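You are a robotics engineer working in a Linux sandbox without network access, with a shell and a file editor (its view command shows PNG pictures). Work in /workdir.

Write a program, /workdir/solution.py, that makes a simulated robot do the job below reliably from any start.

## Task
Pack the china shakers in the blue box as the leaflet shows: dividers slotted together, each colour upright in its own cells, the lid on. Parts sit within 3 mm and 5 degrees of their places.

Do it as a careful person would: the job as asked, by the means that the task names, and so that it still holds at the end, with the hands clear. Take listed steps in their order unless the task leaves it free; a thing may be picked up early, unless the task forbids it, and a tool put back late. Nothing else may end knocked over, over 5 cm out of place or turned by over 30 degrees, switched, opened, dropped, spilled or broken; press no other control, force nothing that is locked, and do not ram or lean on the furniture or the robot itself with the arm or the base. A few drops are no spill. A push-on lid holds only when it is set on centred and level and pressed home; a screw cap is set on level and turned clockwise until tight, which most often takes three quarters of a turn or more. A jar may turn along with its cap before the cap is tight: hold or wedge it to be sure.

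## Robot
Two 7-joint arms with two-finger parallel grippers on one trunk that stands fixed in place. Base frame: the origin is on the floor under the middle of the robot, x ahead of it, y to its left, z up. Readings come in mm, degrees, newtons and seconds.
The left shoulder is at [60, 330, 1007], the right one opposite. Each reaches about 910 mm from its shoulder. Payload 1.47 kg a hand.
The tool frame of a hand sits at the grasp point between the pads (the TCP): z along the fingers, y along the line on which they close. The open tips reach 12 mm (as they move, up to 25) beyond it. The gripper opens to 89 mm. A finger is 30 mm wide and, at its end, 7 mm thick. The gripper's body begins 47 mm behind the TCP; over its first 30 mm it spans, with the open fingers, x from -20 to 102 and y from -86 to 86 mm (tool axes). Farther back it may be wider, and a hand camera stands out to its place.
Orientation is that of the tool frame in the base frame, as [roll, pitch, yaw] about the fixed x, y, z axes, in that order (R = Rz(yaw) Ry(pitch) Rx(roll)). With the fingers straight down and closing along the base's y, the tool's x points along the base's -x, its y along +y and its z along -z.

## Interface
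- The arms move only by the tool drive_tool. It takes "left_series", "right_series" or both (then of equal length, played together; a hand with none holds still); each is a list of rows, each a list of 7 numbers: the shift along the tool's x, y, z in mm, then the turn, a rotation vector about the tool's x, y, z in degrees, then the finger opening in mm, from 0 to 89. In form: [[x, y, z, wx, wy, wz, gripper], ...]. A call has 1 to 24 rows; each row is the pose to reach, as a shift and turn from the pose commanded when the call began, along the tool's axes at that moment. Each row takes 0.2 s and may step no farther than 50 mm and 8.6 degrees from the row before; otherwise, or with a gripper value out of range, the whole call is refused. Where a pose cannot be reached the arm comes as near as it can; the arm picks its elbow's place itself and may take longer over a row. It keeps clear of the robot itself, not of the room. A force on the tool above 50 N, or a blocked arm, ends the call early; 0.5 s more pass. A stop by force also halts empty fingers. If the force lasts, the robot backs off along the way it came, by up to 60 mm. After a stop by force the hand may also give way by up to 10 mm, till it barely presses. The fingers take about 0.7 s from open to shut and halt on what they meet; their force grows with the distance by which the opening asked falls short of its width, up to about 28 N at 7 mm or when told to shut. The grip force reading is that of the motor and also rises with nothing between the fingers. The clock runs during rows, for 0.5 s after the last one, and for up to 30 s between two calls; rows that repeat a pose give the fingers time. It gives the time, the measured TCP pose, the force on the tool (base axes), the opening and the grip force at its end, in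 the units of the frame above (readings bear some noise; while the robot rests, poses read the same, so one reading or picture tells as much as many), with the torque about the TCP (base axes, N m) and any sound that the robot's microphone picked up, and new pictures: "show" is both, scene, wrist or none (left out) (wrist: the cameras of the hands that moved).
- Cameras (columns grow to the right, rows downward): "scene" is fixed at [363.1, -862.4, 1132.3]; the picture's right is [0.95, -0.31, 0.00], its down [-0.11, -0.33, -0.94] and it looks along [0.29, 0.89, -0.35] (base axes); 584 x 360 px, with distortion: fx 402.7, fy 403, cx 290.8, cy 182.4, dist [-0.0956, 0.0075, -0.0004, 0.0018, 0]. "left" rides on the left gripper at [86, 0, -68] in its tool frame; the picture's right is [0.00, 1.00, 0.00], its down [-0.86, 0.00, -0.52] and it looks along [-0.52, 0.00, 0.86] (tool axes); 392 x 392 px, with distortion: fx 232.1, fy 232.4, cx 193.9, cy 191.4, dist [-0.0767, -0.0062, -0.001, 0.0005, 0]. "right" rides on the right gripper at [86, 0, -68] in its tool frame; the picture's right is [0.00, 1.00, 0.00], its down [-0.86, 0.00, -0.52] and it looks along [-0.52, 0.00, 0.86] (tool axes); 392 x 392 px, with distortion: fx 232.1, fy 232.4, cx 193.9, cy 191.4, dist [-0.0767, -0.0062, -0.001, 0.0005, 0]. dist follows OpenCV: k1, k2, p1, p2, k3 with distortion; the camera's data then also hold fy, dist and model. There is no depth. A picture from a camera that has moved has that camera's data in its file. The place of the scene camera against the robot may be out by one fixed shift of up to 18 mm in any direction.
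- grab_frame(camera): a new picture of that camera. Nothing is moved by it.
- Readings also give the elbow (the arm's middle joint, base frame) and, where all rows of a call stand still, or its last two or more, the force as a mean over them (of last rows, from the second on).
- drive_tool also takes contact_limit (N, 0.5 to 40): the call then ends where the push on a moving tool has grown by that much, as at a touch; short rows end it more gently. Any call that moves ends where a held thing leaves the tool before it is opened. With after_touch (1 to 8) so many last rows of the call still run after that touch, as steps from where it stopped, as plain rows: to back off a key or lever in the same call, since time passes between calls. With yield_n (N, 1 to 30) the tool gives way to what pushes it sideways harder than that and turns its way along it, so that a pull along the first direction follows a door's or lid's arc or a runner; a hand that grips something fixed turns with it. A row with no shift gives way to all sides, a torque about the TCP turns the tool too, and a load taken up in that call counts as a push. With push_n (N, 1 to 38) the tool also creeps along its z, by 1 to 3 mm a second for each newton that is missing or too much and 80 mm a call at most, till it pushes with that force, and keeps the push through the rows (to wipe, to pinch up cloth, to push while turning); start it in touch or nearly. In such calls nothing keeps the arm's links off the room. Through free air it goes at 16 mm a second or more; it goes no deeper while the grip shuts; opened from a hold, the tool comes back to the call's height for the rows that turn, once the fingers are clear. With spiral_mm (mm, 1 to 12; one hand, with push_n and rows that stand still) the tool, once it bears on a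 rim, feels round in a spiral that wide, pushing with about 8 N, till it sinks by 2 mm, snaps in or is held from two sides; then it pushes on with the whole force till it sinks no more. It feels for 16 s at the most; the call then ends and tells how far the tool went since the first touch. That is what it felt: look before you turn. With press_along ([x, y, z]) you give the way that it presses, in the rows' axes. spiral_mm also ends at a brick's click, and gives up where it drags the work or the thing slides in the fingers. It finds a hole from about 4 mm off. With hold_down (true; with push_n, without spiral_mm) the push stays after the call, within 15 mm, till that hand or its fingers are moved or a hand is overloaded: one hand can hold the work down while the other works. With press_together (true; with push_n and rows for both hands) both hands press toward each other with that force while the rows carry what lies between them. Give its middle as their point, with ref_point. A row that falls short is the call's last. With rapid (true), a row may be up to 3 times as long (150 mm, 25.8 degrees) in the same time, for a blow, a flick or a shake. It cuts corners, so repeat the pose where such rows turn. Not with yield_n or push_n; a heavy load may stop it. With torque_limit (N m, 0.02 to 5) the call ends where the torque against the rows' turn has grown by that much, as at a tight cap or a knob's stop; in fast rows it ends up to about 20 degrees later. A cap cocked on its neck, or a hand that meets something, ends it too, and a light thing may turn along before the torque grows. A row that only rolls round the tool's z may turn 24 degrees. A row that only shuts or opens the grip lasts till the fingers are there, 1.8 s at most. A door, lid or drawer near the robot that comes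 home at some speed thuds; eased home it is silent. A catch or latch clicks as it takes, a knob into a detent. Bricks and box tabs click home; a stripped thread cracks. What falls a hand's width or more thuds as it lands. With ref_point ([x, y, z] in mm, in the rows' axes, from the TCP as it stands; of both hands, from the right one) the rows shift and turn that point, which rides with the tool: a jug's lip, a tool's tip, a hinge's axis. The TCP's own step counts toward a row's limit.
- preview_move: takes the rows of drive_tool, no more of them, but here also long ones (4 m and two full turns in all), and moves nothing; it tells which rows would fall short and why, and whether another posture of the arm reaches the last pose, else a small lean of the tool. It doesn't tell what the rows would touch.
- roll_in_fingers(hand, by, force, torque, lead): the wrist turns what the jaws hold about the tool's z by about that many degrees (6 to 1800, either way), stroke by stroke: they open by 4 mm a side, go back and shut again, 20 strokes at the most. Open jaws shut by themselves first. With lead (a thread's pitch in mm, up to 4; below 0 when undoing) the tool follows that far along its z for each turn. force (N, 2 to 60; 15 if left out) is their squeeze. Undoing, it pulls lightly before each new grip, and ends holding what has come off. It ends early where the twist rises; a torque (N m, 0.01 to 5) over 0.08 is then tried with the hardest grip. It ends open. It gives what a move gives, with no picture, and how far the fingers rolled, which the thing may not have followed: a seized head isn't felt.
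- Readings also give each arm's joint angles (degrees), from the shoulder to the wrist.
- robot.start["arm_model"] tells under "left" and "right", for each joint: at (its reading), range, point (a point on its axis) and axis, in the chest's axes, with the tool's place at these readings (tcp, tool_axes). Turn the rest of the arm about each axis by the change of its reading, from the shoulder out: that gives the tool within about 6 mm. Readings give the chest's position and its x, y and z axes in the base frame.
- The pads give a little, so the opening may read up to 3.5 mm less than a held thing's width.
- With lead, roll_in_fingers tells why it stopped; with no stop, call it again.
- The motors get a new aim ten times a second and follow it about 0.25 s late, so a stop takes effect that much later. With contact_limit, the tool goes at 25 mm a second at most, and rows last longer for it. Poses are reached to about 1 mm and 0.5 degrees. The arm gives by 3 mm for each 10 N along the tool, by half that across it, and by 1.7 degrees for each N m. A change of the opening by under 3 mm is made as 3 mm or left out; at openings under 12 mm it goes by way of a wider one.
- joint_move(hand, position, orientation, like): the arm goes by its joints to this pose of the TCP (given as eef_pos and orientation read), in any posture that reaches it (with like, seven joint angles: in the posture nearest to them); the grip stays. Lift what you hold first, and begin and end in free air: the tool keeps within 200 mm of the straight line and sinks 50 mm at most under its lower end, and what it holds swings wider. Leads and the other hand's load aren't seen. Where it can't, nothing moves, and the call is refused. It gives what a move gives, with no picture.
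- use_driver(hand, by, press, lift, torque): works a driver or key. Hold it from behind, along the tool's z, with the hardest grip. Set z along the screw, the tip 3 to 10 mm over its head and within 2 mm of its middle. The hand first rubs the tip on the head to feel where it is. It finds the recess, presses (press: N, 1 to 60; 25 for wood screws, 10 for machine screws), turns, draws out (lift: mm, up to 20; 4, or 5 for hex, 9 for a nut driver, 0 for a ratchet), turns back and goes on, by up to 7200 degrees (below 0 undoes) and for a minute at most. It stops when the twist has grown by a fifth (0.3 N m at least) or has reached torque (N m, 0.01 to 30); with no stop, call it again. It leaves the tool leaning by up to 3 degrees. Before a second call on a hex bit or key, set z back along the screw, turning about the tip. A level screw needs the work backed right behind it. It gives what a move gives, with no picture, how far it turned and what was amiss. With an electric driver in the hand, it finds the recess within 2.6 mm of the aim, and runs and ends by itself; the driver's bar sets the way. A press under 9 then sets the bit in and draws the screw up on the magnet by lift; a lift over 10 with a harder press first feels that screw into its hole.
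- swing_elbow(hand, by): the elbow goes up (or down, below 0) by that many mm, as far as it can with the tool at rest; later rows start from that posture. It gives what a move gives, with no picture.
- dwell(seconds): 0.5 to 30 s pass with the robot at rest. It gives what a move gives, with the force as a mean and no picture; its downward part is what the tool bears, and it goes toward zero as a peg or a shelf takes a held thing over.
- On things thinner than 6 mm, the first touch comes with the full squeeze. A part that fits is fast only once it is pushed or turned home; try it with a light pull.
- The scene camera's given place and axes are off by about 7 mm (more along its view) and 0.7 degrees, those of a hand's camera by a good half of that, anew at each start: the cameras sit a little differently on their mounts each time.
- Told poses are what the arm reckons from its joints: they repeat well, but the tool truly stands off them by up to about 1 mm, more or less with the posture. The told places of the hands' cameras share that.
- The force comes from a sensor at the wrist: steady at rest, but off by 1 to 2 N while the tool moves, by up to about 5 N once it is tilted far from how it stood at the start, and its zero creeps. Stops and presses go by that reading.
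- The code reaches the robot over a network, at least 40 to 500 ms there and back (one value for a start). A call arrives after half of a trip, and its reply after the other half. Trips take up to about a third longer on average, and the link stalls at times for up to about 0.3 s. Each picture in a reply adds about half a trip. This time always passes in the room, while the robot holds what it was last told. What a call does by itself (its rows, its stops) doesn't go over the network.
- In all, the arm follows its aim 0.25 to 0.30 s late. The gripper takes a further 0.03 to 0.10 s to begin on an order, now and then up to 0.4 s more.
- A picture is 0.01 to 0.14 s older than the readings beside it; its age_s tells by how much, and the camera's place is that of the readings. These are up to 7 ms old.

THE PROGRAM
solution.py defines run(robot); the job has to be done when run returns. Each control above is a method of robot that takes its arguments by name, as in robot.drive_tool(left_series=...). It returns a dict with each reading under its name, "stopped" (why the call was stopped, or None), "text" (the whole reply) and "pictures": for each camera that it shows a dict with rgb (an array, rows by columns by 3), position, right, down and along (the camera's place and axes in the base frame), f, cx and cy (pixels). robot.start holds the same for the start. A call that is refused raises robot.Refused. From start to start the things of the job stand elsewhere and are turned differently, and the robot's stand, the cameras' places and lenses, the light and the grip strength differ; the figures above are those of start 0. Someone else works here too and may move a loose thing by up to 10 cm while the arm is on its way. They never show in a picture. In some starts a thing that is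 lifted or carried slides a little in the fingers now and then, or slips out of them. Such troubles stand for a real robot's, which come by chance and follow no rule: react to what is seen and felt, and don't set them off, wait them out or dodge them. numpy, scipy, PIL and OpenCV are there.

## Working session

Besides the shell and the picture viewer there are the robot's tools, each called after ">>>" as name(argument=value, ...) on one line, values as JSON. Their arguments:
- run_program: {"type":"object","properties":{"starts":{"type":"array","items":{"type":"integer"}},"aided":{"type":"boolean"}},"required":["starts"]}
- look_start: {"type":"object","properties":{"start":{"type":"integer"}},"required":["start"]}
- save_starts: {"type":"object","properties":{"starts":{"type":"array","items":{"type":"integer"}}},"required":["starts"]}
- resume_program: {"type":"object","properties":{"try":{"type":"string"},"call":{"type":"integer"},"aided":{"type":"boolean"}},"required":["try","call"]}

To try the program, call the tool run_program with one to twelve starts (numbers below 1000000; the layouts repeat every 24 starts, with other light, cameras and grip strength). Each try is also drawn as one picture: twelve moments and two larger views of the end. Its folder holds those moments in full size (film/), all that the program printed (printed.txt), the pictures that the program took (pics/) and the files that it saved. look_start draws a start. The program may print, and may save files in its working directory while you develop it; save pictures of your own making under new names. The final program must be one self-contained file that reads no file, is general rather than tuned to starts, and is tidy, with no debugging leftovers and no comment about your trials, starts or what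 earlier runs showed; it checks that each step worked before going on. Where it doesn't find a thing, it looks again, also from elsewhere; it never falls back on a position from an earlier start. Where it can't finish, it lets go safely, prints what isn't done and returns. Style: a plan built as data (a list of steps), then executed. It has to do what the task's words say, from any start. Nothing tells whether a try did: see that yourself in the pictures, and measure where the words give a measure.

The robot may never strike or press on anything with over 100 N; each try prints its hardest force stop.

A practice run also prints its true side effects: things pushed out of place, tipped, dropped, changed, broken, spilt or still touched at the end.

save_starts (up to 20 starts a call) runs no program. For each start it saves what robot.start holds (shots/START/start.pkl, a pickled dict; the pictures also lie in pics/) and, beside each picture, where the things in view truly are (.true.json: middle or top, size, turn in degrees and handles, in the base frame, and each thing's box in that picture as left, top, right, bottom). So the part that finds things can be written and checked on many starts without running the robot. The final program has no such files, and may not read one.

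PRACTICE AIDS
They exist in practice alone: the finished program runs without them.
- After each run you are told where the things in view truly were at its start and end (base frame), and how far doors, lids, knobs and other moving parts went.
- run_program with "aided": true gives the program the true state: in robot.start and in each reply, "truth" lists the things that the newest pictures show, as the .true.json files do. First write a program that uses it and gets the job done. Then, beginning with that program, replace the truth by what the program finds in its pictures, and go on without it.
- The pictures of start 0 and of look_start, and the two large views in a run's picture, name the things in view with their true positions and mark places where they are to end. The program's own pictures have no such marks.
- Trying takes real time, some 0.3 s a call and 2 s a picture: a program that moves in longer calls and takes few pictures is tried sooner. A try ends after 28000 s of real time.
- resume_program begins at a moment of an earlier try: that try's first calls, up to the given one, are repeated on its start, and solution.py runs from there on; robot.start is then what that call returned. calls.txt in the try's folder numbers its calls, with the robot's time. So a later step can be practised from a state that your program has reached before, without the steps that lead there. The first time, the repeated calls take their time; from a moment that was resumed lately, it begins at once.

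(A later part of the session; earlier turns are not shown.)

```bash
cd /workdir && cat dev/p5_fit.py dev/p6_shapes.py dev/p7_find.py
```

```text
# --------------------------------------------------------------------------
# Fitting shapes to pictures
# --------------------------------------------------------------------------

# For each kind of edge: the tone on its inner side, and whether that side is the lighter (1) or darker (-1) one.
EDGES = {'rim': ('pale', 1), 'crest': ('wood', 1), 'card': ('wood', -1), 'top': ('wood', 0), 'navy': ('navy', 0), 'tab': ('tab', 0),
         'red': ('red', 0), 'yellow': ('yellow', 0), 'blue': ('blue', 0), 'green': ('green', 0),
         'white': ('white', 0), 'black': ('black', -1), 'gold': ('gold', 0), 'finger': ('black', -1)}

# A shaker's glaze mirrors its surroundings for about so many mm inside its outline.
GLAZE = 4.0

Trace = namedtuple('Trace', 'thing view points normals places scores')


class Thing:
    def __init__(self, name, pose, shape=None):
        self.name, self.shape, self.pose = name, shape or SHAPES[name], pose
        self.packed = None

    @property
    def middle(self):
        return apply(self.pose, self.shape.middle)

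    @property
    def tilt(self):
        return angle_between(self.pose[:3, 2], UP)

    def at(self, pose):
        return Thing(self.name, pose, self.shape)

    def skin(self, spacing=8):
        return apply(self.pose, self.shape.skin(spacing))

    def distance(self, points):
        return self.shape.distance(apply(inv(self.pose), points))

    def hides(self, points, eye):
        rays = unit(points - eye)
        hidden = norm(np.cross(rays, self.middle - eye), axis=1) < self.shape.radius
        if hidden.any():
            back = inv(self.pose)
            hidden[hidden] = self.shape.hides(apply(back, points[hidden]), apply(back, eye))
        return hidden

    def nudge(self, twist):
        self.pose = shift(*twist[:3]) @ about(self.middle, turn(*twist[3:])) @ self.pose


def visible(points, view, others):
    seen = view.shows(points)
    for other in others:
        if seen.any():
            seen[seen] = ~other.hides(points[seen], view.eye)
    return seen


def trace(thing, view, others, reach):
    """The three likeliest edges across each point of the thing's outline, within `reach` pixels."""
    outline = thing.shape.outline(apply(inv(thing.pose), view.eye))
    seen = np.ones(len(outline.points), bool)
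    if others is not None:
        seen = visible(apply(thing.pose, outline.points), view, [other for other in others if other is not thing])
    if seen.sum() < 6:
        return None
    points, tangents, inward, kinds = (part[seen] for part in outline)
    pixels, along, into = (view.project(apply(thing.pose, points + step)) for step in (0, tangents / 2, inward / 2))
    along = unit(along - pixels)
    normals = along[:, ::-1] * (1, -1)
    normals *= np.where((normals * (into - pixels)).sum(1, keepdims=True) < 0, -1, 1)
    offsets = np.arange(-reach - 3, reach + 3.1, 0.5)
    grid = (pixels[:, None, None] + normals[:, None, None] * offsets[:, None, None]
            + along[:, None, None] * np.array([[-1], [0], [1]]))
    slopes = ndimage.gaussian_filter1d(sample(view.rgb, grid).mean(2), 1.3, axis=1, order=1)
    contrast, lighter = norm(slopes, axis=2), slopes.sum(2)
    scores = contrast / (contrast + 4)
    for kind in set(kinds) - {'crease'}:
        tone, sign = EDGES[kind]
        rows = kinds == kind
        glaze = GLAZE * view.hand.lens.focal[0] / norm(thing.middle - view.eye) * (kind in SHAKERS)
        shares = [sample(view.tone(tone), grid[rows, :, 1] + depth * normals[rows, None]) for depth in (-2.5, -1.5, 1, 2, max(glaze, 2))]
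        inner, outer = np.max(shares[2:], 0), np.min(shares[:2], 0)
        scores[rows] *= (0.15 + 0.85 * inner) * (np.where(sign * lighter[rows] > 0, 1, 0.1) if sign else 1 - 0.6 * outer)
    scores *= (contrast > np.roll(contrast, 1, 1)) & (contrast >= np.roll(contrast, -1, 1)) & (np.abs(offsets) <= reach)
    best = np.argsort(-scores, axis=1)[:, :3]
    before, peak, after = (np.take_along_axis(np.roll(contrast, k, 1), best, 1) for k in (1, 0, -1))
    exact = offsets[best] + 0.25 * np.clip((after - before) / np.maximum(2 * peak - before - after, 1e-6), -1, 1)
    return Trace(thing, view, points, normals, (normals * pixels).sum(1, keepdims=True) + exact,
                 np.take_along_axis(scores, best, 1))


def misses(found, spread):
    """For each point of a trace, the way in pixels to its edge, and that edge's weight."""
    pixels = found.view.project(apply(found.thing.pose, found.points))
    ways = found.places - (found.normals * pixels).sum(1, keepdims=True)
    weights = found.scores / (1 + (ways / spread) ** 2) ** 2
    best = weights.argmax(1)[:, None]
    return np.take_along_axis(ways, best, 1)[:, 0], np.take_along_axis(weights, best, 1)[:, 0]


def levers(found):
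    """How each point's place across its edge changes with the thing's pose and with the camera's."""
    pose, camera = found.thing.pose, found.view.pose
    points = apply(inv(camera) @ pose, found.points)
    moved = found.view.hand.lens.project(points + 0.1 * np.vstack([np.zeros(3), np.eye(3)])[:, None])
    slope = ((moved[1:] - moved[0]) * found.normals).sum(-1).T / 0.1
    own = slope @ camera[:3, :3].T
    return (np.hstack([own, np.radians(np.cross(apply(pose, found.points) - found.thing.middle, own))]),
            -np.hstack([slope, np.radians(np.cross(points, slope)), own * (found.thing.name != 'fingers')]))


def finger_marks(gap):
    """Edges of the wide open or shut fingers: they tell where the camera sits on its hand."""
    x, y, z = np.eye(3)
    lines = [((15, 2, 22.75), (15, 5.5, 22.75), -z), ((15, 6.07, 8), (15, 6.07, 21), -y),
             ((15, 7.5, 5.25), (15, 11.3, 5.25), -z), ((15, 11.77, -12), (15, 11.77, 4), -y)]
    if gap > 45:
        lines = [((-10, 0.16, 11), (10, 0.16, 11), y), ((15, 2.5, 10.65), (15, 6.5, 10.65), -z),
                 ((15, 7.56, -3), (15, 7.56, 10), -y), ((-15, 0.27, -25), (-15, 0.27, 5), y)]
    out = y * gap / 2 * (gap > 45)
    return Blocks([((0, 0, 50), (1, 1, 51))],
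                  [((start + out) * mirror, (end + out) * mirror, inward * mirror, x, 0 * x, 'finger')
                   for start, end, inward in lines for mirror in ((1, 1, 1), (1, -1, 1))], 1.0)


def doubt(shifts, turns, axes=np.eye(3)):
    """The stiffness of a pose that may be out by about so many mm along, and degrees about, the axes."""
    return block_diag(*[axes @ np.diag(np.array(sizes, float) ** -2) @ axes.T for sizes in (shifts, turns)])


ON_TABLE = doubt((20, 20, 0.5), (0.01, 0.01, 10))
LEVEL = doubt((10, 10, 5), (0.01, 0.01, 5))
LOOSE = doubt((20, 20, 10), (10, 10, 10))
AT_REST = doubt((5, 5, 0.7), (0.5, 0.5, 3))
ASKEW = doubt((4, 4, 1.5), (2, 2, 3))
CAMERA = block_diag(doubt((4, 4, 4), (0.5, 0.5, 0.5)), np.eye(3) / 1.5 ** 2)


def fit(freedom, views, others=(), reaches=(6, 3, 2), hands=()):
    """Move things, each as its doubt allows, and the cameras of `hands`, till outlines lie on edges."""
    movers = {**freedom, **{hand: CAMERA for hand in hands}}
    stiffness = block_diag(*movers.values())
    ends = np.cumsum([len(block) for block in movers.values()])
    slots = {mover: np.arange(end - len(movers[mover]), end) for mover, end in zip(movers, ends)}
    moved = np.zeros(len(stiffness))
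    for hand in hands:
        moved[slots[hand]] = np.r_[hand.fix[:3, 3], turn_of(hand.fix), hand.offset]
    for reach in reaches:
        traces = [trace(thing, view, others, reach) for thing in freedom for view in views]
        traces += [trace(Thing('fingers', view.tool, finger_marks(view.gap)), view, None, reach)
                   for view in views if view.hand in hands and not 1 < view.gap < 88]
        traces = [found for found in traces if found]
        for spread in (reach, 0.7 * reach, 0.5 * reach, 0.5 * reach):
            normal, pull = stiffness.copy(), -stiffness @ moved
            for found in traces:
                ways, weights = misses(found, spread)
                weights = weights * min(1.0, np.sqrt(40 / len(ways)))
                parts = [(slots[mover], lever) for mover, lever in zip((found.thing, found.view.hand), levers(found))
                         if mover in slots]
                index, lever = (np.hstack(part) for part in zip(*parts))
                normal[np.ix_(index, index)] += lever.T @ (lever * weights[:, None])
                pull[index] += lever.T @ (ways * weights)
            step = np.linalg.solve(normal, pull)
            moved += step
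            for mover in movers:
                mover.nudge(step[slots[mover]])


def filling(thing, views, others=()):
    """The share of a shaker's side that shows its colour."""
    core = thing.middle + 0.7 * (thing.skin(10) - thing.middle)
    rest = [other for other in others if other is not thing]
    tones = np.concatenate([view.tone_at(thing.name, core[visible(core, view, rest)]) for view in views])
    return tones.mean() if len(tones) else 0.0


def support(thing, views, others=()):
    """The share of the thing's outline that lies on fitting edges, and the number of points that tell so."""
    traces = [trace(thing, view, others, 2) for view in views]
    weights = np.concatenate([misses(found, 1.8)[1] for found in traces if found] or [[]])
    return (np.minimum(weights / 0.4, 1).mean() if len(weights) else 0.0), len(weights)


# --------------------------------------------------------------------------
# The parts: each has its origin under its middle, x along its length and z up
# --------------------------------------------------------------------------

FLOOR, RIM, LEDGE, BOARD, PITCH = 4.0, 46.0, 26.0, 8.0, 49.0
LID_TOP, TAB_TOP = 46.7, 66.2


def slab(x, y, bottom, top):
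    return (-x, -y, bottom), (x, y, top)


def walls(x, y, thickness, bottom, top):
    return [((-x, -y, bottom), (thickness - x, y, top)), ((x - thickness, -y, bottom), (x, y, top)),
            ((-x, -y, bottom), (x, thickness - y, top)), ((-x, y - thickness, bottom), (x, y, top))]


def box_shape():
    edges = face_edges(*slab(101.05, 77.05, 0, RIM), 2, 1, 'rim', silhouette=False)
    edges += face_edges(*slab(97.85, 73.85, 0, RIM), 2, 1, 'rim', silhouette=False, hole=True)
    edges += block_edges(*slab(104.7, 80.7, 0, LEDGE), 'navy')
    return Blocks(walls(101, 77, 3, 0, RIM) + walls(104.7, 80.7, 6, 0, LEDGE) + [slab(101, 77, 0, FLOOR)], edges)


def divider_shape(length, top_slots=()):
    """A strip of card; its crest is broken by the slots, and bevelled at them and at the ends."""
    x, y, z = np.eye(3)
    half = length / 2
    cuts = [(-half, 3)] + [(slot + side * 1.9, 2) for slot in top_slots for side in (-1, 1)] + [(half, 3)]
    blocks, edges = [slab(half, 1.5, 3, 37), slab(half - 3, 1.5, 0, 37)], []

    def across(point):
        return point - y, point + y

    for (start, first), (end, last) in zip(cuts[::2], cuts[1::2]):
        blocks.append(((start + first, -1.5, 36), (end - last, 1.5, 40)))
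        for side in (-y, y):
            ends = [1.5 * side + 40 * z + x * along for along in (start + 3, end - 3)]
            edges += [(*ends, -side, z, side, 'top'), (*ends, -side, z, -side, 'crest')]
        for along, bevel, out in ((start, first, -x), (end, last, x)):
            corner, slope, kind = along * x + 40 * z, unit(z + out), 'top' if abs(along) == half else 'crest'
            upper, lower = across(corner - bevel * out), across(corner - bevel * z)
            edges += [(*upper, -out, z, slope, kind), (*upper, -out, out - z, 0 * x, 'crest'),
                      (*lower, z - out, slope, out, kind), (*lower, z - out, out, out - z, 'crest')]
    for out in (-x, x):
        edges.append((*across(half * out + 3 * z), z - out, out + 0.1 * z, 0 * x, 'top'))
    for side in (-y, y):
        edges.append((1.5 * side - x * (half - 3), 1.5 * side + x * (half - 3), z, side, -z, 'card'))
        for end in (-x, x):
            ends = [1.5 * side + half * end + z * height for height in (3, 37)]
            edges += [(*ends, -end, side, end, 'card'), (*ends, -side, end, side, 'card')]
    return Blocks(blocks, edges, 3.0)


def lid_shape():
    tab = slab(6.3, 21.2, LID_TOP, TAB_TOP)
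    edges = block_edges(*slab(105, 81, 0, LID_TOP), 'navy') + block_edges(*tab, 'tab')
    edges += face_edges(*slab(92.85, 68.85, 0, LID_TOP), 2, 1, 'navy', silhouette=False, hole=True)
    return Blocks(walls(105, 81, 12, LID_TOP - 2, LID_TOP) + walls(105, 81, 3, 0, LID_TOP) + [tab], edges)


LEAFLET = Blocks([((-212, 0, -150), (212, 306, 0))], face_edges((-212, 0, 0), (212, 306, 0), 2, 1, 'white', False), 8.0)
PLANK = Blocks([slab(133.3, 129.4, 0, BOARD)], block_edges(*slab(133.3, 129.4, 0, BOARD), 'top'), 8.0)
BOX = box_shape()
LID = lid_shape()
DIVIDERS = {'long divider': divider_shape(194, (-PITCH, 0, PITCH)), 'short divider': divider_shape(146)}
SHAKERS = {name: Turned(name, profile, 53.0) for name, profile in {
    'red': [(0, 18.3), (33, 18.7), (42, 11.5), (53, 11.9), (58.5, 11.5), (62, 9)],
    'yellow': [(0, 15.3), (8, 18.6), (26, 18.7), (44, 12.7), (53, 13.7), (59, 12.8), (62, 10)],
    'blue': [(0, 18.7), (5.3, 18.9), (7.2, 14.8), (52, 11.4), (58.3, 11.5), (62, 8.8)],
    'green': [(0, 12), (12, 18.2), (24.5, 17.8), (43, 10.2), (53, 11), (58.5, 10.5), (62, 8)],
    'white': [(0, 18.5), (5.2, 19), (7.2, 15.1), (53, 14.8), (58.5, 14.2), (62, 11.3)],
    'black': [(0, 15), (19, 18.5), (43.5, 14.2), (53, 15.2), (58.5, 14.6), (62, 10.5)]}.items()}
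SHAPES = {'leaflet': LEAFLET, 'board': PLANK, 'box': BOX, 'lid': LID, **DIVIDERS, **SHAKERS}


# --------------------------------------------------------------------------
# Finding things
# --------------------------------------------------------------------------

LAYERS = np.arange(0, 105, 8)


class Plan:
    """Pictures laid onto level planes: what lies in a plane falls on the same spot in all of them."""

    def __init__(self, views, low, high, step=2.5):
        self.views, self.step = views, step
        self.xy = np.dstack(np.meshgrid(*[np.arange(a, b, step) for a, b in zip(low, high)], indexing='ij'))
        self.planes = {}

    def points(self, height):
        return np.dstack([self.xy, np.full(self.xy.shape[:2], TABLE + height)])

    def plane(self, height):
        if height not in self.planes:
            points = self.points(height)
            self.planes[height] = []
            for view in self.views:
                pixels = view.project(points).astype(np.float32)
                weights = sample(view.open, pixels) / (1 + (norm(points - view.eye, axis=2) / 400) ** 4)
                self.planes[height].append((view, pixels, weights.astype(np.float32)))
        return self.planes[height]

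    def mean(self, height, picture):
        layers = self.plane(height)
        return (sum(weights * picture(view, pixels) for view, pixels, weights in layers)
                / (sum(weights for _, _, weights in layers) + 0.05))

    def tone(self, name, height):
        return self.mean(height, lambda view, pixels: sample(view.tone(name), pixels))

    def matches(self, pattern, count, spacing, yaws=range(0, 180, 3)):
        """The best places and yaws for a pattern of bands."""
        size = int(max(norm(np.add(band.outer, (0, abs(band.offset)))) for band in pattern) / self.step) + 1
        x, y = np.mgrid[-size:size + 1, -size:size + 1] * self.step
        best, best_yaws = np.full(self.xy.shape[:2], -np.inf), np.zeros(self.xy.shape[:2])
        for yaw in yaws:
            cos, sin = polar(yaw)
            score = 0
            for band in pattern:
                along, across = np.abs(cos * x + sin * y), np.abs(cos * y - sin * x - band.offset)
                outer, inner = ((np.minimum(a - along, b - across) / self.step + 0.5).clip(0, 1)
                                for a, b in (band.outer, band.inner))
                kernel = (outer - inner).astype(np.float32)
                score += band.weight * cv2.filter2D(band.plan, -1, kernel / kernel.sum(), borderType=cv2.BORDER_CONSTANT)
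            best_yaws[score > best] = yaw
            best = np.maximum(best, score)
        return [shift(*self.xy[spot], TABLE) @ turn(z=best_yaws[spot]) for spot in peaks(best, count, spacing / self.step)]


# The area between two rectangles, given by their half sizes, and how much a plan's values count there.
Band = namedtuple('Band', 'plan weight outer inner offset', defaults=((-9, -9), 0))


def peaks(scores, count, spacing):
    """Indices of the highest local maxima."""
    tops = np.argwhere((scores == ndimage.maximum_filter(scores, 2 * int(spacing) + 1)) & (scores > 0.05))
    return [tuple(top) for top in tops[np.argsort(-scores[tuple(tops.T)])[:count]]]


def box_guesses(plan):
    cream, navy = plan.tone('cream', RIM), plan.tone('navy', LEDGE / 2)
    pattern = [Band(cream, 1, (101, 77), (91, 67)), Band(cream, -1, (115, 91), (104, 80)), Band(navy, 1, (108, 84), (101, 77))]
    return [Thing('box', pose) for pose in plan.matches(pattern, 3, 40)]


def lid_guesses(plan):
    navy, tab = plan.tone('navy', BOARD + 44), plan.tone('tab', BOARD + 58)
    pattern = [Band(navy, 1, (105, 81), (93, 69)), Band(navy, -0.5, (120, 96), (108, 84)),
               Band(navy, -0.5, (90, 66), (78, 54)), Band(tab, 0.5, (6, 21))]
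    return [Thing('lid', raised(pose, BOARD - 2)) for pose in plan.matches(pattern, 3, 40)]


def leaflet_guesses(plan):
    low, high = plan.tone('table', 0), plan.tone('pale', 100)
    pattern = [Band(plan.tone('pale', 0) - low, 1, (212, 12), offset=12), Band(low, 1, (212, 12), offset=-12),
               Band(low, 0.5, (240, 8), (212, 8), 0), Band(high, 1, (212, 20), offset=58)]
    return [Thing('leaflet', raised(pose, 2) @ turn(x=60)) for pose in plan.matches(pattern, 3, 40, range(0, 360, 3))]


def board_guesses(plan):
    wood, table = plan.tone('wood', BOARD), plan.tone('table', BOARD)
    half = PLANK.high[0, :2]
    pattern = [Band(wood - table, 1, half, half - 20), Band(table - wood, 1, half + 20, half)]
    return [Thing('board', pose) for pose in plan.matches(pattern, 4, 60)]


def divider_guesses(plan, name):
    """Dividers that stand on a board: the light crest lies between darker strips."""
    half = SHAPES[name].high[0, 0]
    light = plan.mean(BOARD + 40, lambda view, pixels: sample(view.shades[..., 0], pixels))
    card = plan.tone('card', BOARD + 24)
    pattern = [Band(light, 1, (half, 1.5)), Band(light, -1, (half, 6), (half, 2.5)),
               Band(card, 0.5, (half, 2), (half - 20, 2)), Band(card, -0.5, (half + 20, 2), (half + 3, 2))]
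    return [Thing(name, raised(pose, BOARD)) for pose in plan.matches(pattern, 6, 14, np.arange(0, 180, 1.5))]


@functools.lru_cache(None)
def resting_poses(name):
    """Ways in which a shaker may stand, lean or lie, with its middle over the origin and its lowest point at 0."""
    shape = SHAPES[name]
    poses = [turn(z=heading) @ turn(y=tilt) @ shift(*-shape.middle)
             for tilt, count in ((0, 1), (20, 6), (58, 12), (95, 18)) for heading in np.arange(count) * 360 / count]
    return np.array([raised(pose, -apply(pose, shape.skin(8))[:, 2].min()) for pose in poses])


def shaker_guesses(plan, name, free):
    """Free spots that have the shaker's colour from all sides, each with the poses that fill it best."""
    shape = SHAPES[name]
    volume = np.dstack([plan.tone(name, height) for height in LAYERS]) * free
    cell = np.array([plan.step, plan.step, LAYERS[1]])
    near, wide = (ndimage.gaussian_filter(volume, np.array(size) / cell) for size in ((8, 8, 8), (25, 25, 8)))
    skin = shape.skin(15)
    inner, outer = (shape.middle + (skin - shape.middle) * scale for scale in ((0.7, 0.7, 0.85), (1.4, 1.4, 1.2)))
    offsets = np.array(list(itertools.product(range(-12, 13, 4), range(-12, 13, 4), (0, BOARD, RIM - 2))))
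    poses, guesses = resting_poses(name), []

    def share(points, spot):
        places = (points @ poses[:, :3, :3].transpose(0, 2, 1) + poses[:, None, :3, 3])[:, None] + offsets[:, None]
        return ndimage.map_coordinates(volume, np.moveaxis(places / cell + (*spot, 0), -1, 0), order=1).mean(2)

    for spot in peaks((near - 0.7 * wide)[..., 2:-2].max(2), 6, 22 / plan.step):
        scores = share(inner, spot) - 0.7 * share(outer, spot)
        order = np.argsort(-scores.max(1))
        reverse = next((k for k in order if poses[k, :3, 2] @ poses[order[0], :3, 2] < -0.5), 0)
        for k in {0, reverse, *order[:2]}:
            if scores[k].max() > max(0.3, 0.7 * scores.max()):
                guesses.append(Thing(name, shift(*np.r_[plan.xy[spot], TABLE] + offsets[scores[k].argmax()]) @ poses[k]))
    return guesses
```

```bash
cd /workdir && cat dev/p8_bench.py
```

```text
# --------------------------------------------------------------------------
# The bench: what is where, and how the hands get about
# --------------------------------------------------------------------------

COUNTS = {'box': 1, 'leaflet': 1, 'board': 2, 'lid': 1, 'short divider': 3, 'long divider': 2, **dict.fromkeys(SHAKERS, 2)}
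CRUISE = TABLE + 90


class Bench:
    def __init__(self, robot):
        self.hands = [Hand(robot, side) for side in ('left', 'right')]
        self.views = [View(hand, robot.start['pictures'][hand.side]) for hand in self.hands]
        self.table = Table(self.hands)
        for view in self.views:
            self.table.add(view)
        self.things, self.clips = [], []
        self.active = None
        self.workers = []

    def all(self, *names):
        return [thing for thing in self.things if thing.name in names]

    def loose(self, *names):
        return [thing for thing in self.all(*names) if not thing.packed]

    @property
    def box(self):
        return self.all('box')[0]

    @property
    def standing(self):
        """Everything that is not in a hand."""
        return [thing for thing in self.things if all(thing is not hand.load for hand in self.hands)]

    def in_box(self, thing):
        return (np.abs(apply(inv(self.box.pose), thing.middle)[:2]) < (98, 74)).all()

    def on_board(self, thing):
        return any((np.abs(apply(inv(board.pose), thing.middle)[:2]) < PLANK.high[0, :2]).all() for board in self.all('board'))

    def contents(self):
        return [thing for thing in self.standing if thing.name in HANDLING and thing is not self.box and self.in_box(thing)]

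    def place_box(self, pose):
        """Note a new place of the box, and so of all that is in it."""
        motion = pose @ inv(self.box.pose)
        for thing in self.contents() + [self.box]:
            thing.pose = motion @ thing.pose

    def clearance(self, points, skip=(), most=25.0):
        """The least distance of the points from the table and the things on it."""
        least = min(most, points[:, 2].min() - TABLE, self.table.room.depth(points).min() + 20)
        for thing in self.standing + self.clips:
            near = points[points[:, 2] < thing.middle[2] + thing.shape.radius + least]
            near = near[norm(near - thing.middle, axis=1) < thing.shape.radius + least]
            if len(near) and thing not in skip:
                least = min(least, thing.distance(near).min())
        return least

    # Getting about

    def bulk(self, hand, pose):
        points = hand.skin(pose, max(hand.gap, hand.order))
        return np.vstack([points, hand.load.at(pose @ hand.grip).skin(12)]) if hand.load else points

    def aloft(self, hand, pose):
        """The pose, raised till the hand and its load are above all the parts."""
        for _ in range(2):
            pose = hand.eased(raised(pose, max(0, CRUISE - self.bulk(hand, pose)[:, 2].min())))
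        return pose

    def travel(self, hand, goal):
        """Go up, across and down to a pose."""
        self.use(hand)
        start, end = self.aloft(hand, hand.pose), self.aloft(hand, goal)
        needed = min(self.clearance(self.bulk(hand, pose), most=12) for pose in (start, end)) - 1
        for back, rise in itertools.product((0, 60, 120), (0, 30, 80)):
            vias = [hand.eased(shift(*-polar(hand.heading(pose), back), rise) @ pose) for pose in (start, end)]
            goals = [start, *vias, end]
            across = [pose for a, b in zip(goals, goals[1:]) for pose in hand.way(a, b)]
            if all(self.clearance(self.bulk(hand, pose)) > needed for pose in across):
                goals = [pose for pose, before in zip(goals + [goal], [hand.pose] + goals) if max(apart(pose, before)) > 0.5]
                hand.move(*goals or [goal])
                return hand.raise_elbow()
        raise Trouble(f'the {hand.side} hand has no free way')

    def use(self, hand):
        """Only one arm works at a time."""
        if self.active not in (None, hand):
            self.park(self.active)
        self.active = hand

    def park(self, hand):
        self.travel(hand, hand.rest)
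        self.active = None

    # Looking

    def look_at(self, hand, point, spins, distance):
        """Pictures of a point from several sides, as far as there is room for them."""
        views = []
        for spin in sorted(spins, key=lambda spin: -spin * hand.spin(hand.pose)):
            pose = self.aloft(hand, hand.aimed(point, spin, distance))
            if hand.strain(pose) < np.inf and self.clearance(self.bulk(hand, pose)) > 15:
                self.travel(hand, pose)
                views.append(hand.look())
        return views

    def nearest_hand(self, point):
        return min(self.workers, key=lambda hand: norm(point - hand.shoulder))

    def survey(self, least_gain):
        """Look over the table till a further picture would tell little."""
        for _ in range(24):
            wanted, options = self.table.wanted(), []
            for hand in self.hands:
                field = hand.open_field()
                options += [(gain(hand, pose, field, *wanted), hand, pose) for pose in lookouts(hand, self.table)]
            options = [option for option in options if option[0] > least_gain]
            if not options:
                break
            _, hand, pose = max(options, key=lambda option: option[0] * (1 if option[1] is self.active else 0.6))
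            hand.order = 0.0
            self.travel(hand, pose)
            self.views.append(hand.look())
            self.table.add(self.views[-1])

    def plan_view(self, step):
        cells = self.table.grid[self.table.top.depth(self.table.grid) > -55]
        cells = cells[norm(cells[:, None] - self.table.shoulders, axis=2).min(1) < 1000]
        return Plan(self.views, cells.min(0)[:2], cells.max(0)[:2], step)

    def views_of(self, thing, count=8):
        views = [view for view in self.views if view.shows(thing.skin(15)).mean() > 0.3]
        return sorted(views, key=lambda view: norm(view.eye - thing.middle))[:count]

    def overlaps(self, thing):
        core = thing.middle + 0.8 * (thing.skin(10) - thing.middle)
        return any((other.distance(core) < 1).mean() > 0.3 for other in self.standing)

    def rests(self, shaker):
        """Whether it is borne by something, and not sunk into anything."""
        return abs(self.clearance(shaker.skin(5))) < 5 and self.table.top.depth(shaker.middle) > -20

    def missing(self, name):
        return COUNTS[name] - len(self.all(name))

    def confirm(self, guesses, freedom, reaches, least):
        """Fit each guess, and keep the best of those whose outline is really there."""
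        found = []
        for thing in guesses:
            views = self.views_of(thing)
            if views and not self.overlaps(thing):
                fit({thing: freedom}, views, self.standing, reaches)
                share, count = support(thing, views, self.standing)
                share *= count / (count + 20)
                if thing.name in SHAKERS:
                    share *= min(1.0, filling(thing, views, self.standing) / 0.7) * self.rests(thing)
                found.append(((share - least) * thing.shape.radius, thing))
        for merit, thing in sorted(found, key=lambda pair: -pair[0]):
            if merit > 0 and self.missing(thing.name) and not self.overlaps(thing):
                self.things.append(thing)

    def calibrate(self):
        """Look at the box from three sides with each hand, and find from that how the cameras sit."""
        close = []
        for hand in sorted(self.hands, key=lambda hand: hand is not self.active):
            hand.order = 0.0
            close += self.look_at(hand, self.box.middle, (-100, 0, 100), 270)
        self.views += close
        views = [view for view in self.views if view.gap > 88 or norm(view.eye - self.box.middle) < 450 or view in close]
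        self.box.pose = raised(self.box.pose, TABLE - self.box.pose[2, 3])
        fit({self.box: doubt((20, 20, 0.01), (0.1, 0.1, 10))}, views, (), (12, 8, 5, 3, 2), self.hands)
        LOG('calib', np.array([10 * support(self.box, [view])[0] for view in close]), *[np.r_[h.offset, h.fix[:3, 3], turn_of(h.fix)] for h in self.hands])
        if any(share < 0.45 and count > 40 for share, count in (support(self.box, [view]) for view in close)):
            raise Trouble('the pictures of the box do not agree')
        self.workers = [hand for hand in self.hands if sum(view.hand is hand for view in close) > 1]

    def find_large_things(self):
        plan = self.plan_view(4.0)
        self.confirm(box_guesses(plan), ON_TABLE, (10, 6, 3, 2), 0.25)
        self.confirm(leaflet_guesses(plan), LOOSE, (10, 6, 3, 2), 0.45)
        self.confirm(board_guesses(plan), ON_TABLE, (8, 4, 2), 0.3)
        self.confirm(lid_guesses(plan), LOOSE, (10, 6, 3, 2), 0.45)
        for board in self.all('board'):
            self.table.bears(board)

    def find_parts(self):
        plan = self.plan_view(2.0)
        self.confirm([guess for name in DIVIDERS if self.missing(name) for guess in divider_guesses(plan, name)], LEVEL, (3, 2), 0.45)
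        plan = self.plan_view(4.0)
        points = np.stack([plan.points(height) for height in LAYERS], 2)
        free = self.table.top.depth(points) > -55
        for thing in self.standing:
            near = norm(points - thing.middle, axis=-1) < thing.shape.radius + 5
            free[near] &= thing.distance(points[near]) > (0 if thing.name == 'board' else 4)
        self.confirm([guess for name in SHAKERS if self.missing(name) for guess in shaker_guesses(plan, name, free)], LOOSE, (6, 4, 3, 2), 0.5)
        for thing in self.standing:
            if thing.name in SHAKERS and not thing.packed:
                self.refine(thing, self.views_of(thing))

    def refine(self, thing, views):
        """Fit a loose part anew; a shaker that nearly stands upright does so exactly."""
        fit({thing: LOOSE}, views, self.standing, (3, 2))
        if thing.name in SHAKERS:
            axis = UP if thing.tilt < 7 else thing.pose[:3, 2]
            thing.pose = shift(*thing.middle) @ turn(z=bearing(axis)) @ turn(y=angle_between(UP, axis)) @ shift(*-thing.shape.middle)
            if thing.tilt < 7:
                fit({thing: LEVEL}, views, self.standing, (2,))

    def face_box(self, before):
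        """The box looks the same from both sides: its front is where it was, or else towards the robot."""
        back = self.box.pose[:3, 3] if before is None else before[:3, 1]
        self.box.pose = self.box.pose @ turn(z=180 * (self.box.pose[:2, 1] @ back[:2] < 0))

    def take_stock(self):
        """Find everything anew.  What is missing is looked for from further places."""
        if self.things:
            self.views = []
            self.table.renew()
        old_box = self.box if self.all('box') else None
        kept = [thing for thing in self.things if thing.packed]
        for least_gain in (22, 9, 3):
            self.survey(least_gain)
            self.things = []
            self.find_large_things()
            if not self.all('box'):
                continue
            if not self.workers:
                self.calibrate()
                self.things = []
                self.find_large_things()
            self.face_box(old_box and old_box.pose)
            for thing in kept:
                thing.pose = self.box.pose @ inv(old_box.pose) @ thing.pose
            self.things += kept
            old_box = self.box
            self.find_parts()
            LOG('stock', least_gain, len(self.views), {name: self.missing(name) for name in COUNTS if self.missing(name)}, self.hands[0].reply['t'])
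            if not any(map(self.missing, COUNTS)):
                break
        if not self.all('box'):
            self.things = kept + [old_box] * bool(old_box)
            raise Trouble('the box is not to be seen')
        self.clips = self.clips or [Thing('clips', thing.pose, Blocks([slab(thing.shape.high[0, 0], 5, 0, 14)]))
                                    for thing in self.all(*DIVIDERS)]

    def find_box(self, hand):
        """Find the box near where it was."""
        before = self.box.pose
        for spins in ((hand.spin(hand.pose),), (-70, 70)):
            views = self.look_at(hand, self.box.middle, spins, 330)
            guesses = box_guesses(Plan(views, before[:2, 3] - 260, before[:2, 3] + 260, 4.0)) if views else []
            for box in guesses:
                loads = [hand.load] * bool(hand.load)
                fit({box: ON_TABLE}, views, loads, (10, 6, 3, 2))
                share, count = support(box, views[-1:], loads)
                LOG('find_box', xyyaw(box.pose), share, count)
                if share > 0.5 and count > 60:
                    self.place_box(box.pose @ turn(z=180 * (box.pose[:3, 1] @ before[:3, 1] < 0)))
                    return
        raise Trouble('the box is no longer where it was')

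    def measure_box(self, view):
        """Correct the box's place by one close picture; tells whether it is still there."""
        box = self.box.at(self.box.pose)
        others = [box] + [thing for thing in self.things if thing is not self.box]
        fit({box: doubt((5, 5, 1), (0.15, 0.15, 3))}, [view], others, (8, 5, 3, 2))
        share, count = support(box, [view], others)
        LOG('measure_box', xyyaw(box.pose) - xyyaw(self.box.pose), round(share, 2), count, TRUTH(box), view=view)
        if share < 0.5 or count < 30:
            return False
        self.place_box(box.pose)
        return True
```

```bash
cd /workdir && cat dev/p9_moves.py
```

```text
# --------------------------------------------------------------------------
# Choosing grasps and places
# --------------------------------------------------------------------------

# A way to hold a part: the tool's pose in the part's frame, the part's width there, and the opening to come with.
Grasp = namedtuple('Grasp', 'pose width opening cost')

# How a kind of part is handled: its grasps; the turns that leave it as it is; by how many degrees the fingers may
# be off when they shut, and the point along them about which it then tips; the least swing between them that a
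# picture tells; how far it goes down into its place; the force that presses it home; and how near it has to come.
Handling = namedtuple('Handling', 'grasps turns give pivot swing depth press tolerance')

# A part to be taken by a hand, with the tool's pose in the part's frame as it stands, and where it is to go.
Move = namedtuple('Move', 'cost hand part grasp turn goal')
NO_MOVE = Move(np.inf, *[None] * 5)


def pinch(point, lean, depth, width, room, cost=0.0):
    """The fingers reach `depth` beyond the point, leaning about the line on which they shut."""
    pose = shift(*point) @ turn(y=lean) @ FINGERS_DOWN @ shift(z=depth - tip_depth(width))
    return Grasp(pose, width, width + 2 * room, cost)


def head_grasps(shape):
    return [pinch((0, 0, 56), lean, 8 - abs(lean) / 12, 2 * shape.width_at(shape.band), 7) for lean in range(-36, 37, 6)]


def body_grasps(shape):
    return [pinch((0, 0, height), lean, 7, 2 * shape.width_at(height - 4), 8, abs(height - 24) / 8)
            for height in (22, 30) for lean in range(-115, 116, 5) if abs(lean) > 25]


def divider_grasps(along):
    return [pinch((x, 0, 34), lean, 12 - abs(lean) / 4, 3, 5.5, abs(x - along[0]) / 20) for x in along for lean in range(-24, 25, 8)]


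def tab_grasps():
    grasps = [pinch((0, 0, LID_TOP + 10), lean, 7 - abs(lean) / 4, 12, 8) for lean in range(-24, 25, 8)]
    return [grasp._replace(pose=turn(z=90) @ grasp.pose) for grasp in grasps]


def wall_grasps():
    """Grasps of the box's collar, each at the middle of a cell."""
    walls = [(x, 75.5, 0) for x in (-24.5, 24.5, -73.5, 73.5)] + [(y, 99.5, 90) for y in (0, -49, 49)]
    grasps = [(pinch((along, out, RIM - 6), lean, 8 - abs(lean) / 4, 3, 5.5, abs(along) / 30), yaw)
              for along, out, yaw in walls for lean in (-12, 0, 12)]
    return [grasp._replace(pose=turn(z=yaw) @ grasp.pose @ turn(z=side)) for grasp, yaw in grasps for side in HALVES]


ROUND, HALVES = range(0, 360, 15), (0, 180)
HANDLING = {'long divider': Handling(divider_grasps((12, -12)), HALVES, 8, 44, 3, RIM - FLOOR, 12, 3),
            'short divider': Handling(divider_grasps((0,)), HALVES, 8, 44, 3, RIM - FLOOR, 15, 3),
            'lid': Handling(tab_grasps(), HALVES, 12, PINCH, 2, RIM - LEDGE, 38, 2),
            'box': Handling(wall_grasps(), HALVES, 0, PINCH, 0, 0, 0, 0),
            **{name: Handling(head_grasps(shape), ROUND, 0, PINCH, 5, RIM - FLOOR, 0, 2.2) for name, shape in SHAKERS.items()}}


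def easiest(bench, hand, poses, costs, gap, skip, lift=0.0, bound=np.inf):
    """The cost and index of the tool pose that is easiest to reach, also `lift` higher, and has most room."""
    poses = np.array(poses)
    costs = costs + np.maximum(hand.strain(poses), hand.strain(raised(poses, lift)))
    best = bound, None
    for k in np.argsort(costs)[:60]:
        if costs[k] >= best[0]:
            break
        room = min(bench.clearance(hand.skin(raised(poses[k], height), gap), skip, 8) for height in (0, 12))
        cost = costs[k] + (8 - room) ** 2 / 12 if room > 1 else np.inf
        if cost < best[0]:
            best = cost, k
    return best if best[1] is not None else (np.inf, None)


def best_pick(bench, hand, part, grasp, bound=np.inf):
    """The cost of taking the part so, and the turn about its z with which to do it."""
    handling = HANDLING[part.name]
    options = list(itertools.product(handling.turns, range(0, handling.give + 1, 2)))
    poses = [hand.leant(part.pose @ turn(z=angle) @ grasp.pose, give, handling.pivot) for angle, give in options]
    skip = [part] + [clips for clips in bench.clips if part.name in DIVIDERS]
    cost, k = easiest(bench, hand, poses, np.array(options)[:, 1] / 2 + grasp.cost, grasp.opening, skip, 0, bound)
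    return cost, None if k is None else options[k][0]


def release_gap(width):
    return max(width + 8, 14)


def best_seat(bench, hand, part, grasp, place, bound=np.inf):
    """The cost of putting the part in its place with this grasp, and its pose there in the box's frame."""
    handling = HANDLING[part.name]
    seats = [place @ turn(z=angle) for angle in handling.turns]
    poses = [bench.box.pose @ seat @ grasp.pose for seat in seats]
    cost, k = easiest(bench, hand, poses, 0.0, release_gap(grasp.width), [part], handling.depth + 3, bound)
    return cost, None if k is None else seats[k]


def packing_move(bench, parts, place):
    """The easiest way to bring one of the parts straight to its place."""
    best = NO_MOVE
    for part, hand in itertools.product(parts, bench.workers):
        extra = part.tilt / 10 + (hand is not bench.active) + norm(part.middle - hand.shoulder) / 50
        for grasp in sorted(HANDLING[part.name].grasps, key=lambda grasp: grasp.pose[2, 2]):
            put, seat = best_seat(bench, hand, part, grasp, place, best.cost - extra)
            if seat is not None:
                take, angle = best_pick(bench, hand, part, grasp, best.cost - extra - put)
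                if angle is not None:
                    best = Move(extra + put + take, hand, part, grasp, angle, seat)
    return best


def free_spots(bench, part, keep_out, room):
    """Level places with so much room around them, and their costs: the less room, the more."""
    spots = bench.table.grid[::2, ::2].reshape(-1, 3)
    spots = spots[bench.table.top.depth(spots) > 40 + room / 2]
    level = np.ones(len(spots), bool)
    for board in bench.all('board'):
        inside = (board.shape.high[0, :2] - np.abs(apply(inv(board.pose), spots)[:, :2])).min(1)
        spots[inside > 0, 2] = TABLE + BOARD
        level &= np.abs(inside) > room * 0.7
    others = [thing for thing in bench.standing + bench.clips + keep_out if thing is not part and thing.name != 'board']
    free = np.min([thing.distance(spots + 12 * UP) for thing in others], axis=0)
    chosen = level & (free > room) & (norm((spots - bench.box.middle)[:, :2], axis=1) > 90)
    return spots[chosen], np.maximum(70 - free[chosen], 0) / 15


def best_set_down(bench, hand, part, grasp, poses, costs, bound=np.inf):
    """The cost of setting the part down in the easiest of these poses, and that pose."""
    cost, k = easiest(bench, hand, poses @ grasp.pose, costs, release_gap(grasp.width), [part], 15, bound)
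    return cost, None if k is None else poses[k]


def spot_poses(bench, part, spots, costs, tilts):
    """Poses of a shaker resting at the spots, with these tilts and any yaw."""
    ways = [turn(z=yaw) @ turn(y=tilt) @ shift(*-part.shape.middle) for tilt in tilts for yaw in ROUND]
    ways = np.array([raised(way, -apply(way, part.shape.skin(5))[:, 2].min()) for way in ways])
    poses = np.array([shift(*spot) @ ways for spot in spots]).reshape(-1, 4, 4)
    return poses, np.add.outer(costs, np.repeat(np.abs(np.subtract(tilts, tilts[0])) / 3, len(ROUND))).ravel()


def standing_move(bench, part, spots, costs):
    """The easiest way to stand a shaker upright at one of the spots."""
    best = NO_MOVE
    poses, costs = spot_poses(bench, part, spots, costs, (0, -9, 9))
    grasps = HANDLING[part.name].grasps + body_grasps(part.shape) * bool(part.tilt > 25)
    for hand, grasp in itertools.product(bench.workers if len(poses) else (), grasps):
        least = (costs + hand.strain(poses @ grasp.pose)).min()
        take, angle = best_pick(bench, hand, part, grasp, best.cost - least) if least < best.cost else (np.inf, None)
        if angle is not None:
            put, goal = best_set_down(bench, hand, part, grasp, poses, costs, best.cost - take)
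            if goal is not None:
                best = Move(take + put, hand, part, grasp, angle, goal)
    return best


def laying_move(bench, part, keep_out):
    """A way to lay a shaker down elsewhere, so that it can be stood up from there."""
    spots, costs = free_spots(bench, part, keep_out, 45)
    costs = costs + np.abs(norm(spots[:, None] - bench.table.shoulders, axis=2) - 620).min(1) / 30
    order = np.argsort(costs)[:8]
    bench.things.remove(part)
    try:
        for spot, heading in itertools.product(spots[order], range(0, 360, 45)):
            lying = part.at(shift(*spot) @ turn(z=heading) @ turn(y=95) @ shift(*-part.shape.middle))
            lying.pose = raised(lying.pose, spot[2] - lying.skin(5)[:, 2].min())
            goals = np.array([lying.pose @ turn(z=angle) for angle in HALVES])
            best = NO_MOVE
            for hand, grasp in itertools.product(bench.workers, body_grasps(part.shape)):
                put, goal = best_set_down(bench, hand, part, grasp, goals, 0.0, best.cost)
                take, angle = best_pick(bench, hand, part, grasp, best.cost - put) if goal is not None else (np.inf, None)
                if angle is not None:
                    best = Move(take + put, hand, part, grasp, angle, goal)
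            if best.hand and standing_move(bench, lying, spot[None], np.zeros(1)).hand:
                return best
    finally:
        bench.things.append(part)
    return NO_MOVE


def relay_move(bench, part, keep_out=()):
    """A way to get a shaker upright, at a free spot from where it can be packed."""
    packers = [hand for hand in bench.workers if norm((bench.box.middle - hand.shoulder)[:2]) < 715]
    spots, costs = free_spots(bench, part, list(keep_out), 35)
    reach = np.min([norm((spots - hand.shoulder)[:, :2], axis=1) for hand in packers or bench.workers], axis=0)
    costs = costs + np.maximum(reach - 690, 0) / 15 + norm(spots - part.middle, axis=1) / 150
    move = standing_move(bench, part, spots, costs)
    return move if move.hand or part.tilt < 25 else laying_move(bench, part, list(keep_out))


def takers(bench, part):
    """Each hand and grasp with which the part can be reached, and the strain of that."""
    handling = HANDLING[part.name]
    options = list(itertools.product(handling.turns, (0, handling.give)))
    return [(hand, grasp.pose, min(hand.strain(hand.leant(part.pose @ turn(z=angle) @ grasp.pose, give)) for angle, give in options))
            for hand in bench.workers for grasp in handling.grasps]


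def awkwardness(bench, poses, steps):
    """How hard it is for the arms to do the steps with the box in each of these poses."""
    total = np.zeros(len(poses))
    for name, place in steps:
        handling, parts = HANDLING[name], bench.loose(name)
        if name in SHAKERS:
            hand = bench.nearest_hand(np.mean([part.middle for part in bench.loose(*SHAKERS) or [bench.box]], axis=0))
            total += (np.maximum(norm((poses @ place)[:, :2, 3] - hand.shoulder[:2], axis=1) - 740, 0) / 45) ** 3
            continue
        worst = np.zeros(len(poses))
        for part in parts:
            ways = [strain + hand.strain(raised(poses @ place @ turn(z=angle) @ grasp, handling.depth + 3))
                    for hand, grasp, strain in takers(bench, part) if strain < np.inf for angle in handling.turns]
            worst = np.maximum(worst, np.min(ways or [np.zeros(len(poses))], axis=0))
        total += worst
    return total


def box_way(bench, steps):
    """The poses by which to slide the box to a better place, if it pays, and the shakers that are in the way."""
    box = bench.box
    changes = np.array(list(itertools.product(range(-160, 161, 16), range(-160, 161, 16), range(-48, 49, 12))))

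    def moved(change):
        return shift(*change[:2]) @ box.pose @ turn(z=change[2])

    def gaps(pose):
        return np.array([box.at(pose).distance(points).min() for points in skins] + [bench.table.top.depth(apply(pose, feet)).min() + 25])

    costs = awkwardness(bench, np.array([moved(change) for change in changes]), steps)
    costs += 4 * changes.any(1) + norm(changes[:, :2], axis=1) / 16 + np.abs(changes[:, 2]) / 12
    others = [thing for thing in bench.standing if thing is not box and thing not in bench.contents()]
    skins = [points[points[:, 2] < points[:, 2].min() + RIM] for points in (thing.skin(10) for thing in others)]
    feet = corners(BOX.low.min(0), BOX.high.max(0))
    needed = np.array([10 if thing.name in SHAKERS else 0 for thing in others] + [0])
    needed = np.maximum(needed, np.minimum(gaps(box.pose) - 1, 8))
    best = np.inf, [], []
    for k in np.argsort(costs)[:1500]:
        if costs[k] >= best[0]:
            break
        if not changes[k].any():
            return [], []
        blocked = np.zeros(len(needed), bool)
        for part in (1, 0.5, 0.75, 0.25, 0):
            blocked |= gaps(moved(part * changes[k])) < needed
            in_way = [thing for thing, hit in zip(others, blocked) if hit]
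            cost = costs[k] + sum((2 + 3 * (thing.tilt < 25)) if thing.name in SHAKERS else np.inf for thing in in_way)
            if blocked[-1] or cost >= best[0]:
                break
        else:
            count = int(np.abs(changes[k]).max() / 3)
            best = cost, [moved(changes[k] * part) for part in np.linspace(0, 1, count + 1)], in_way
    return best[1:]


def sliding_move(bench, way):
    """The easiest way to take the box by its collar and lead it along the way."""
    best = NO_MOVE
    for hand, grasp in itertools.product(bench.workers, HANDLING['box'].grasps):
        take, angle = best_pick(bench, hand, bench.box, grasp, best.cost)
        if angle is not None:
            poses = np.array(way) @ turn(z=angle) @ grasp.pose
            cost = take + hand.strain(poses).max() + (hand is not bench.active)
            if cost < best.cost and all(bench.clearance(hand.skin(pose, 3), [bench.box] + bench.contents()) > 2 for pose in poses[::5]):
                best = Move(cost, hand, bench.box, grasp, angle, way[-1])
    return best
```

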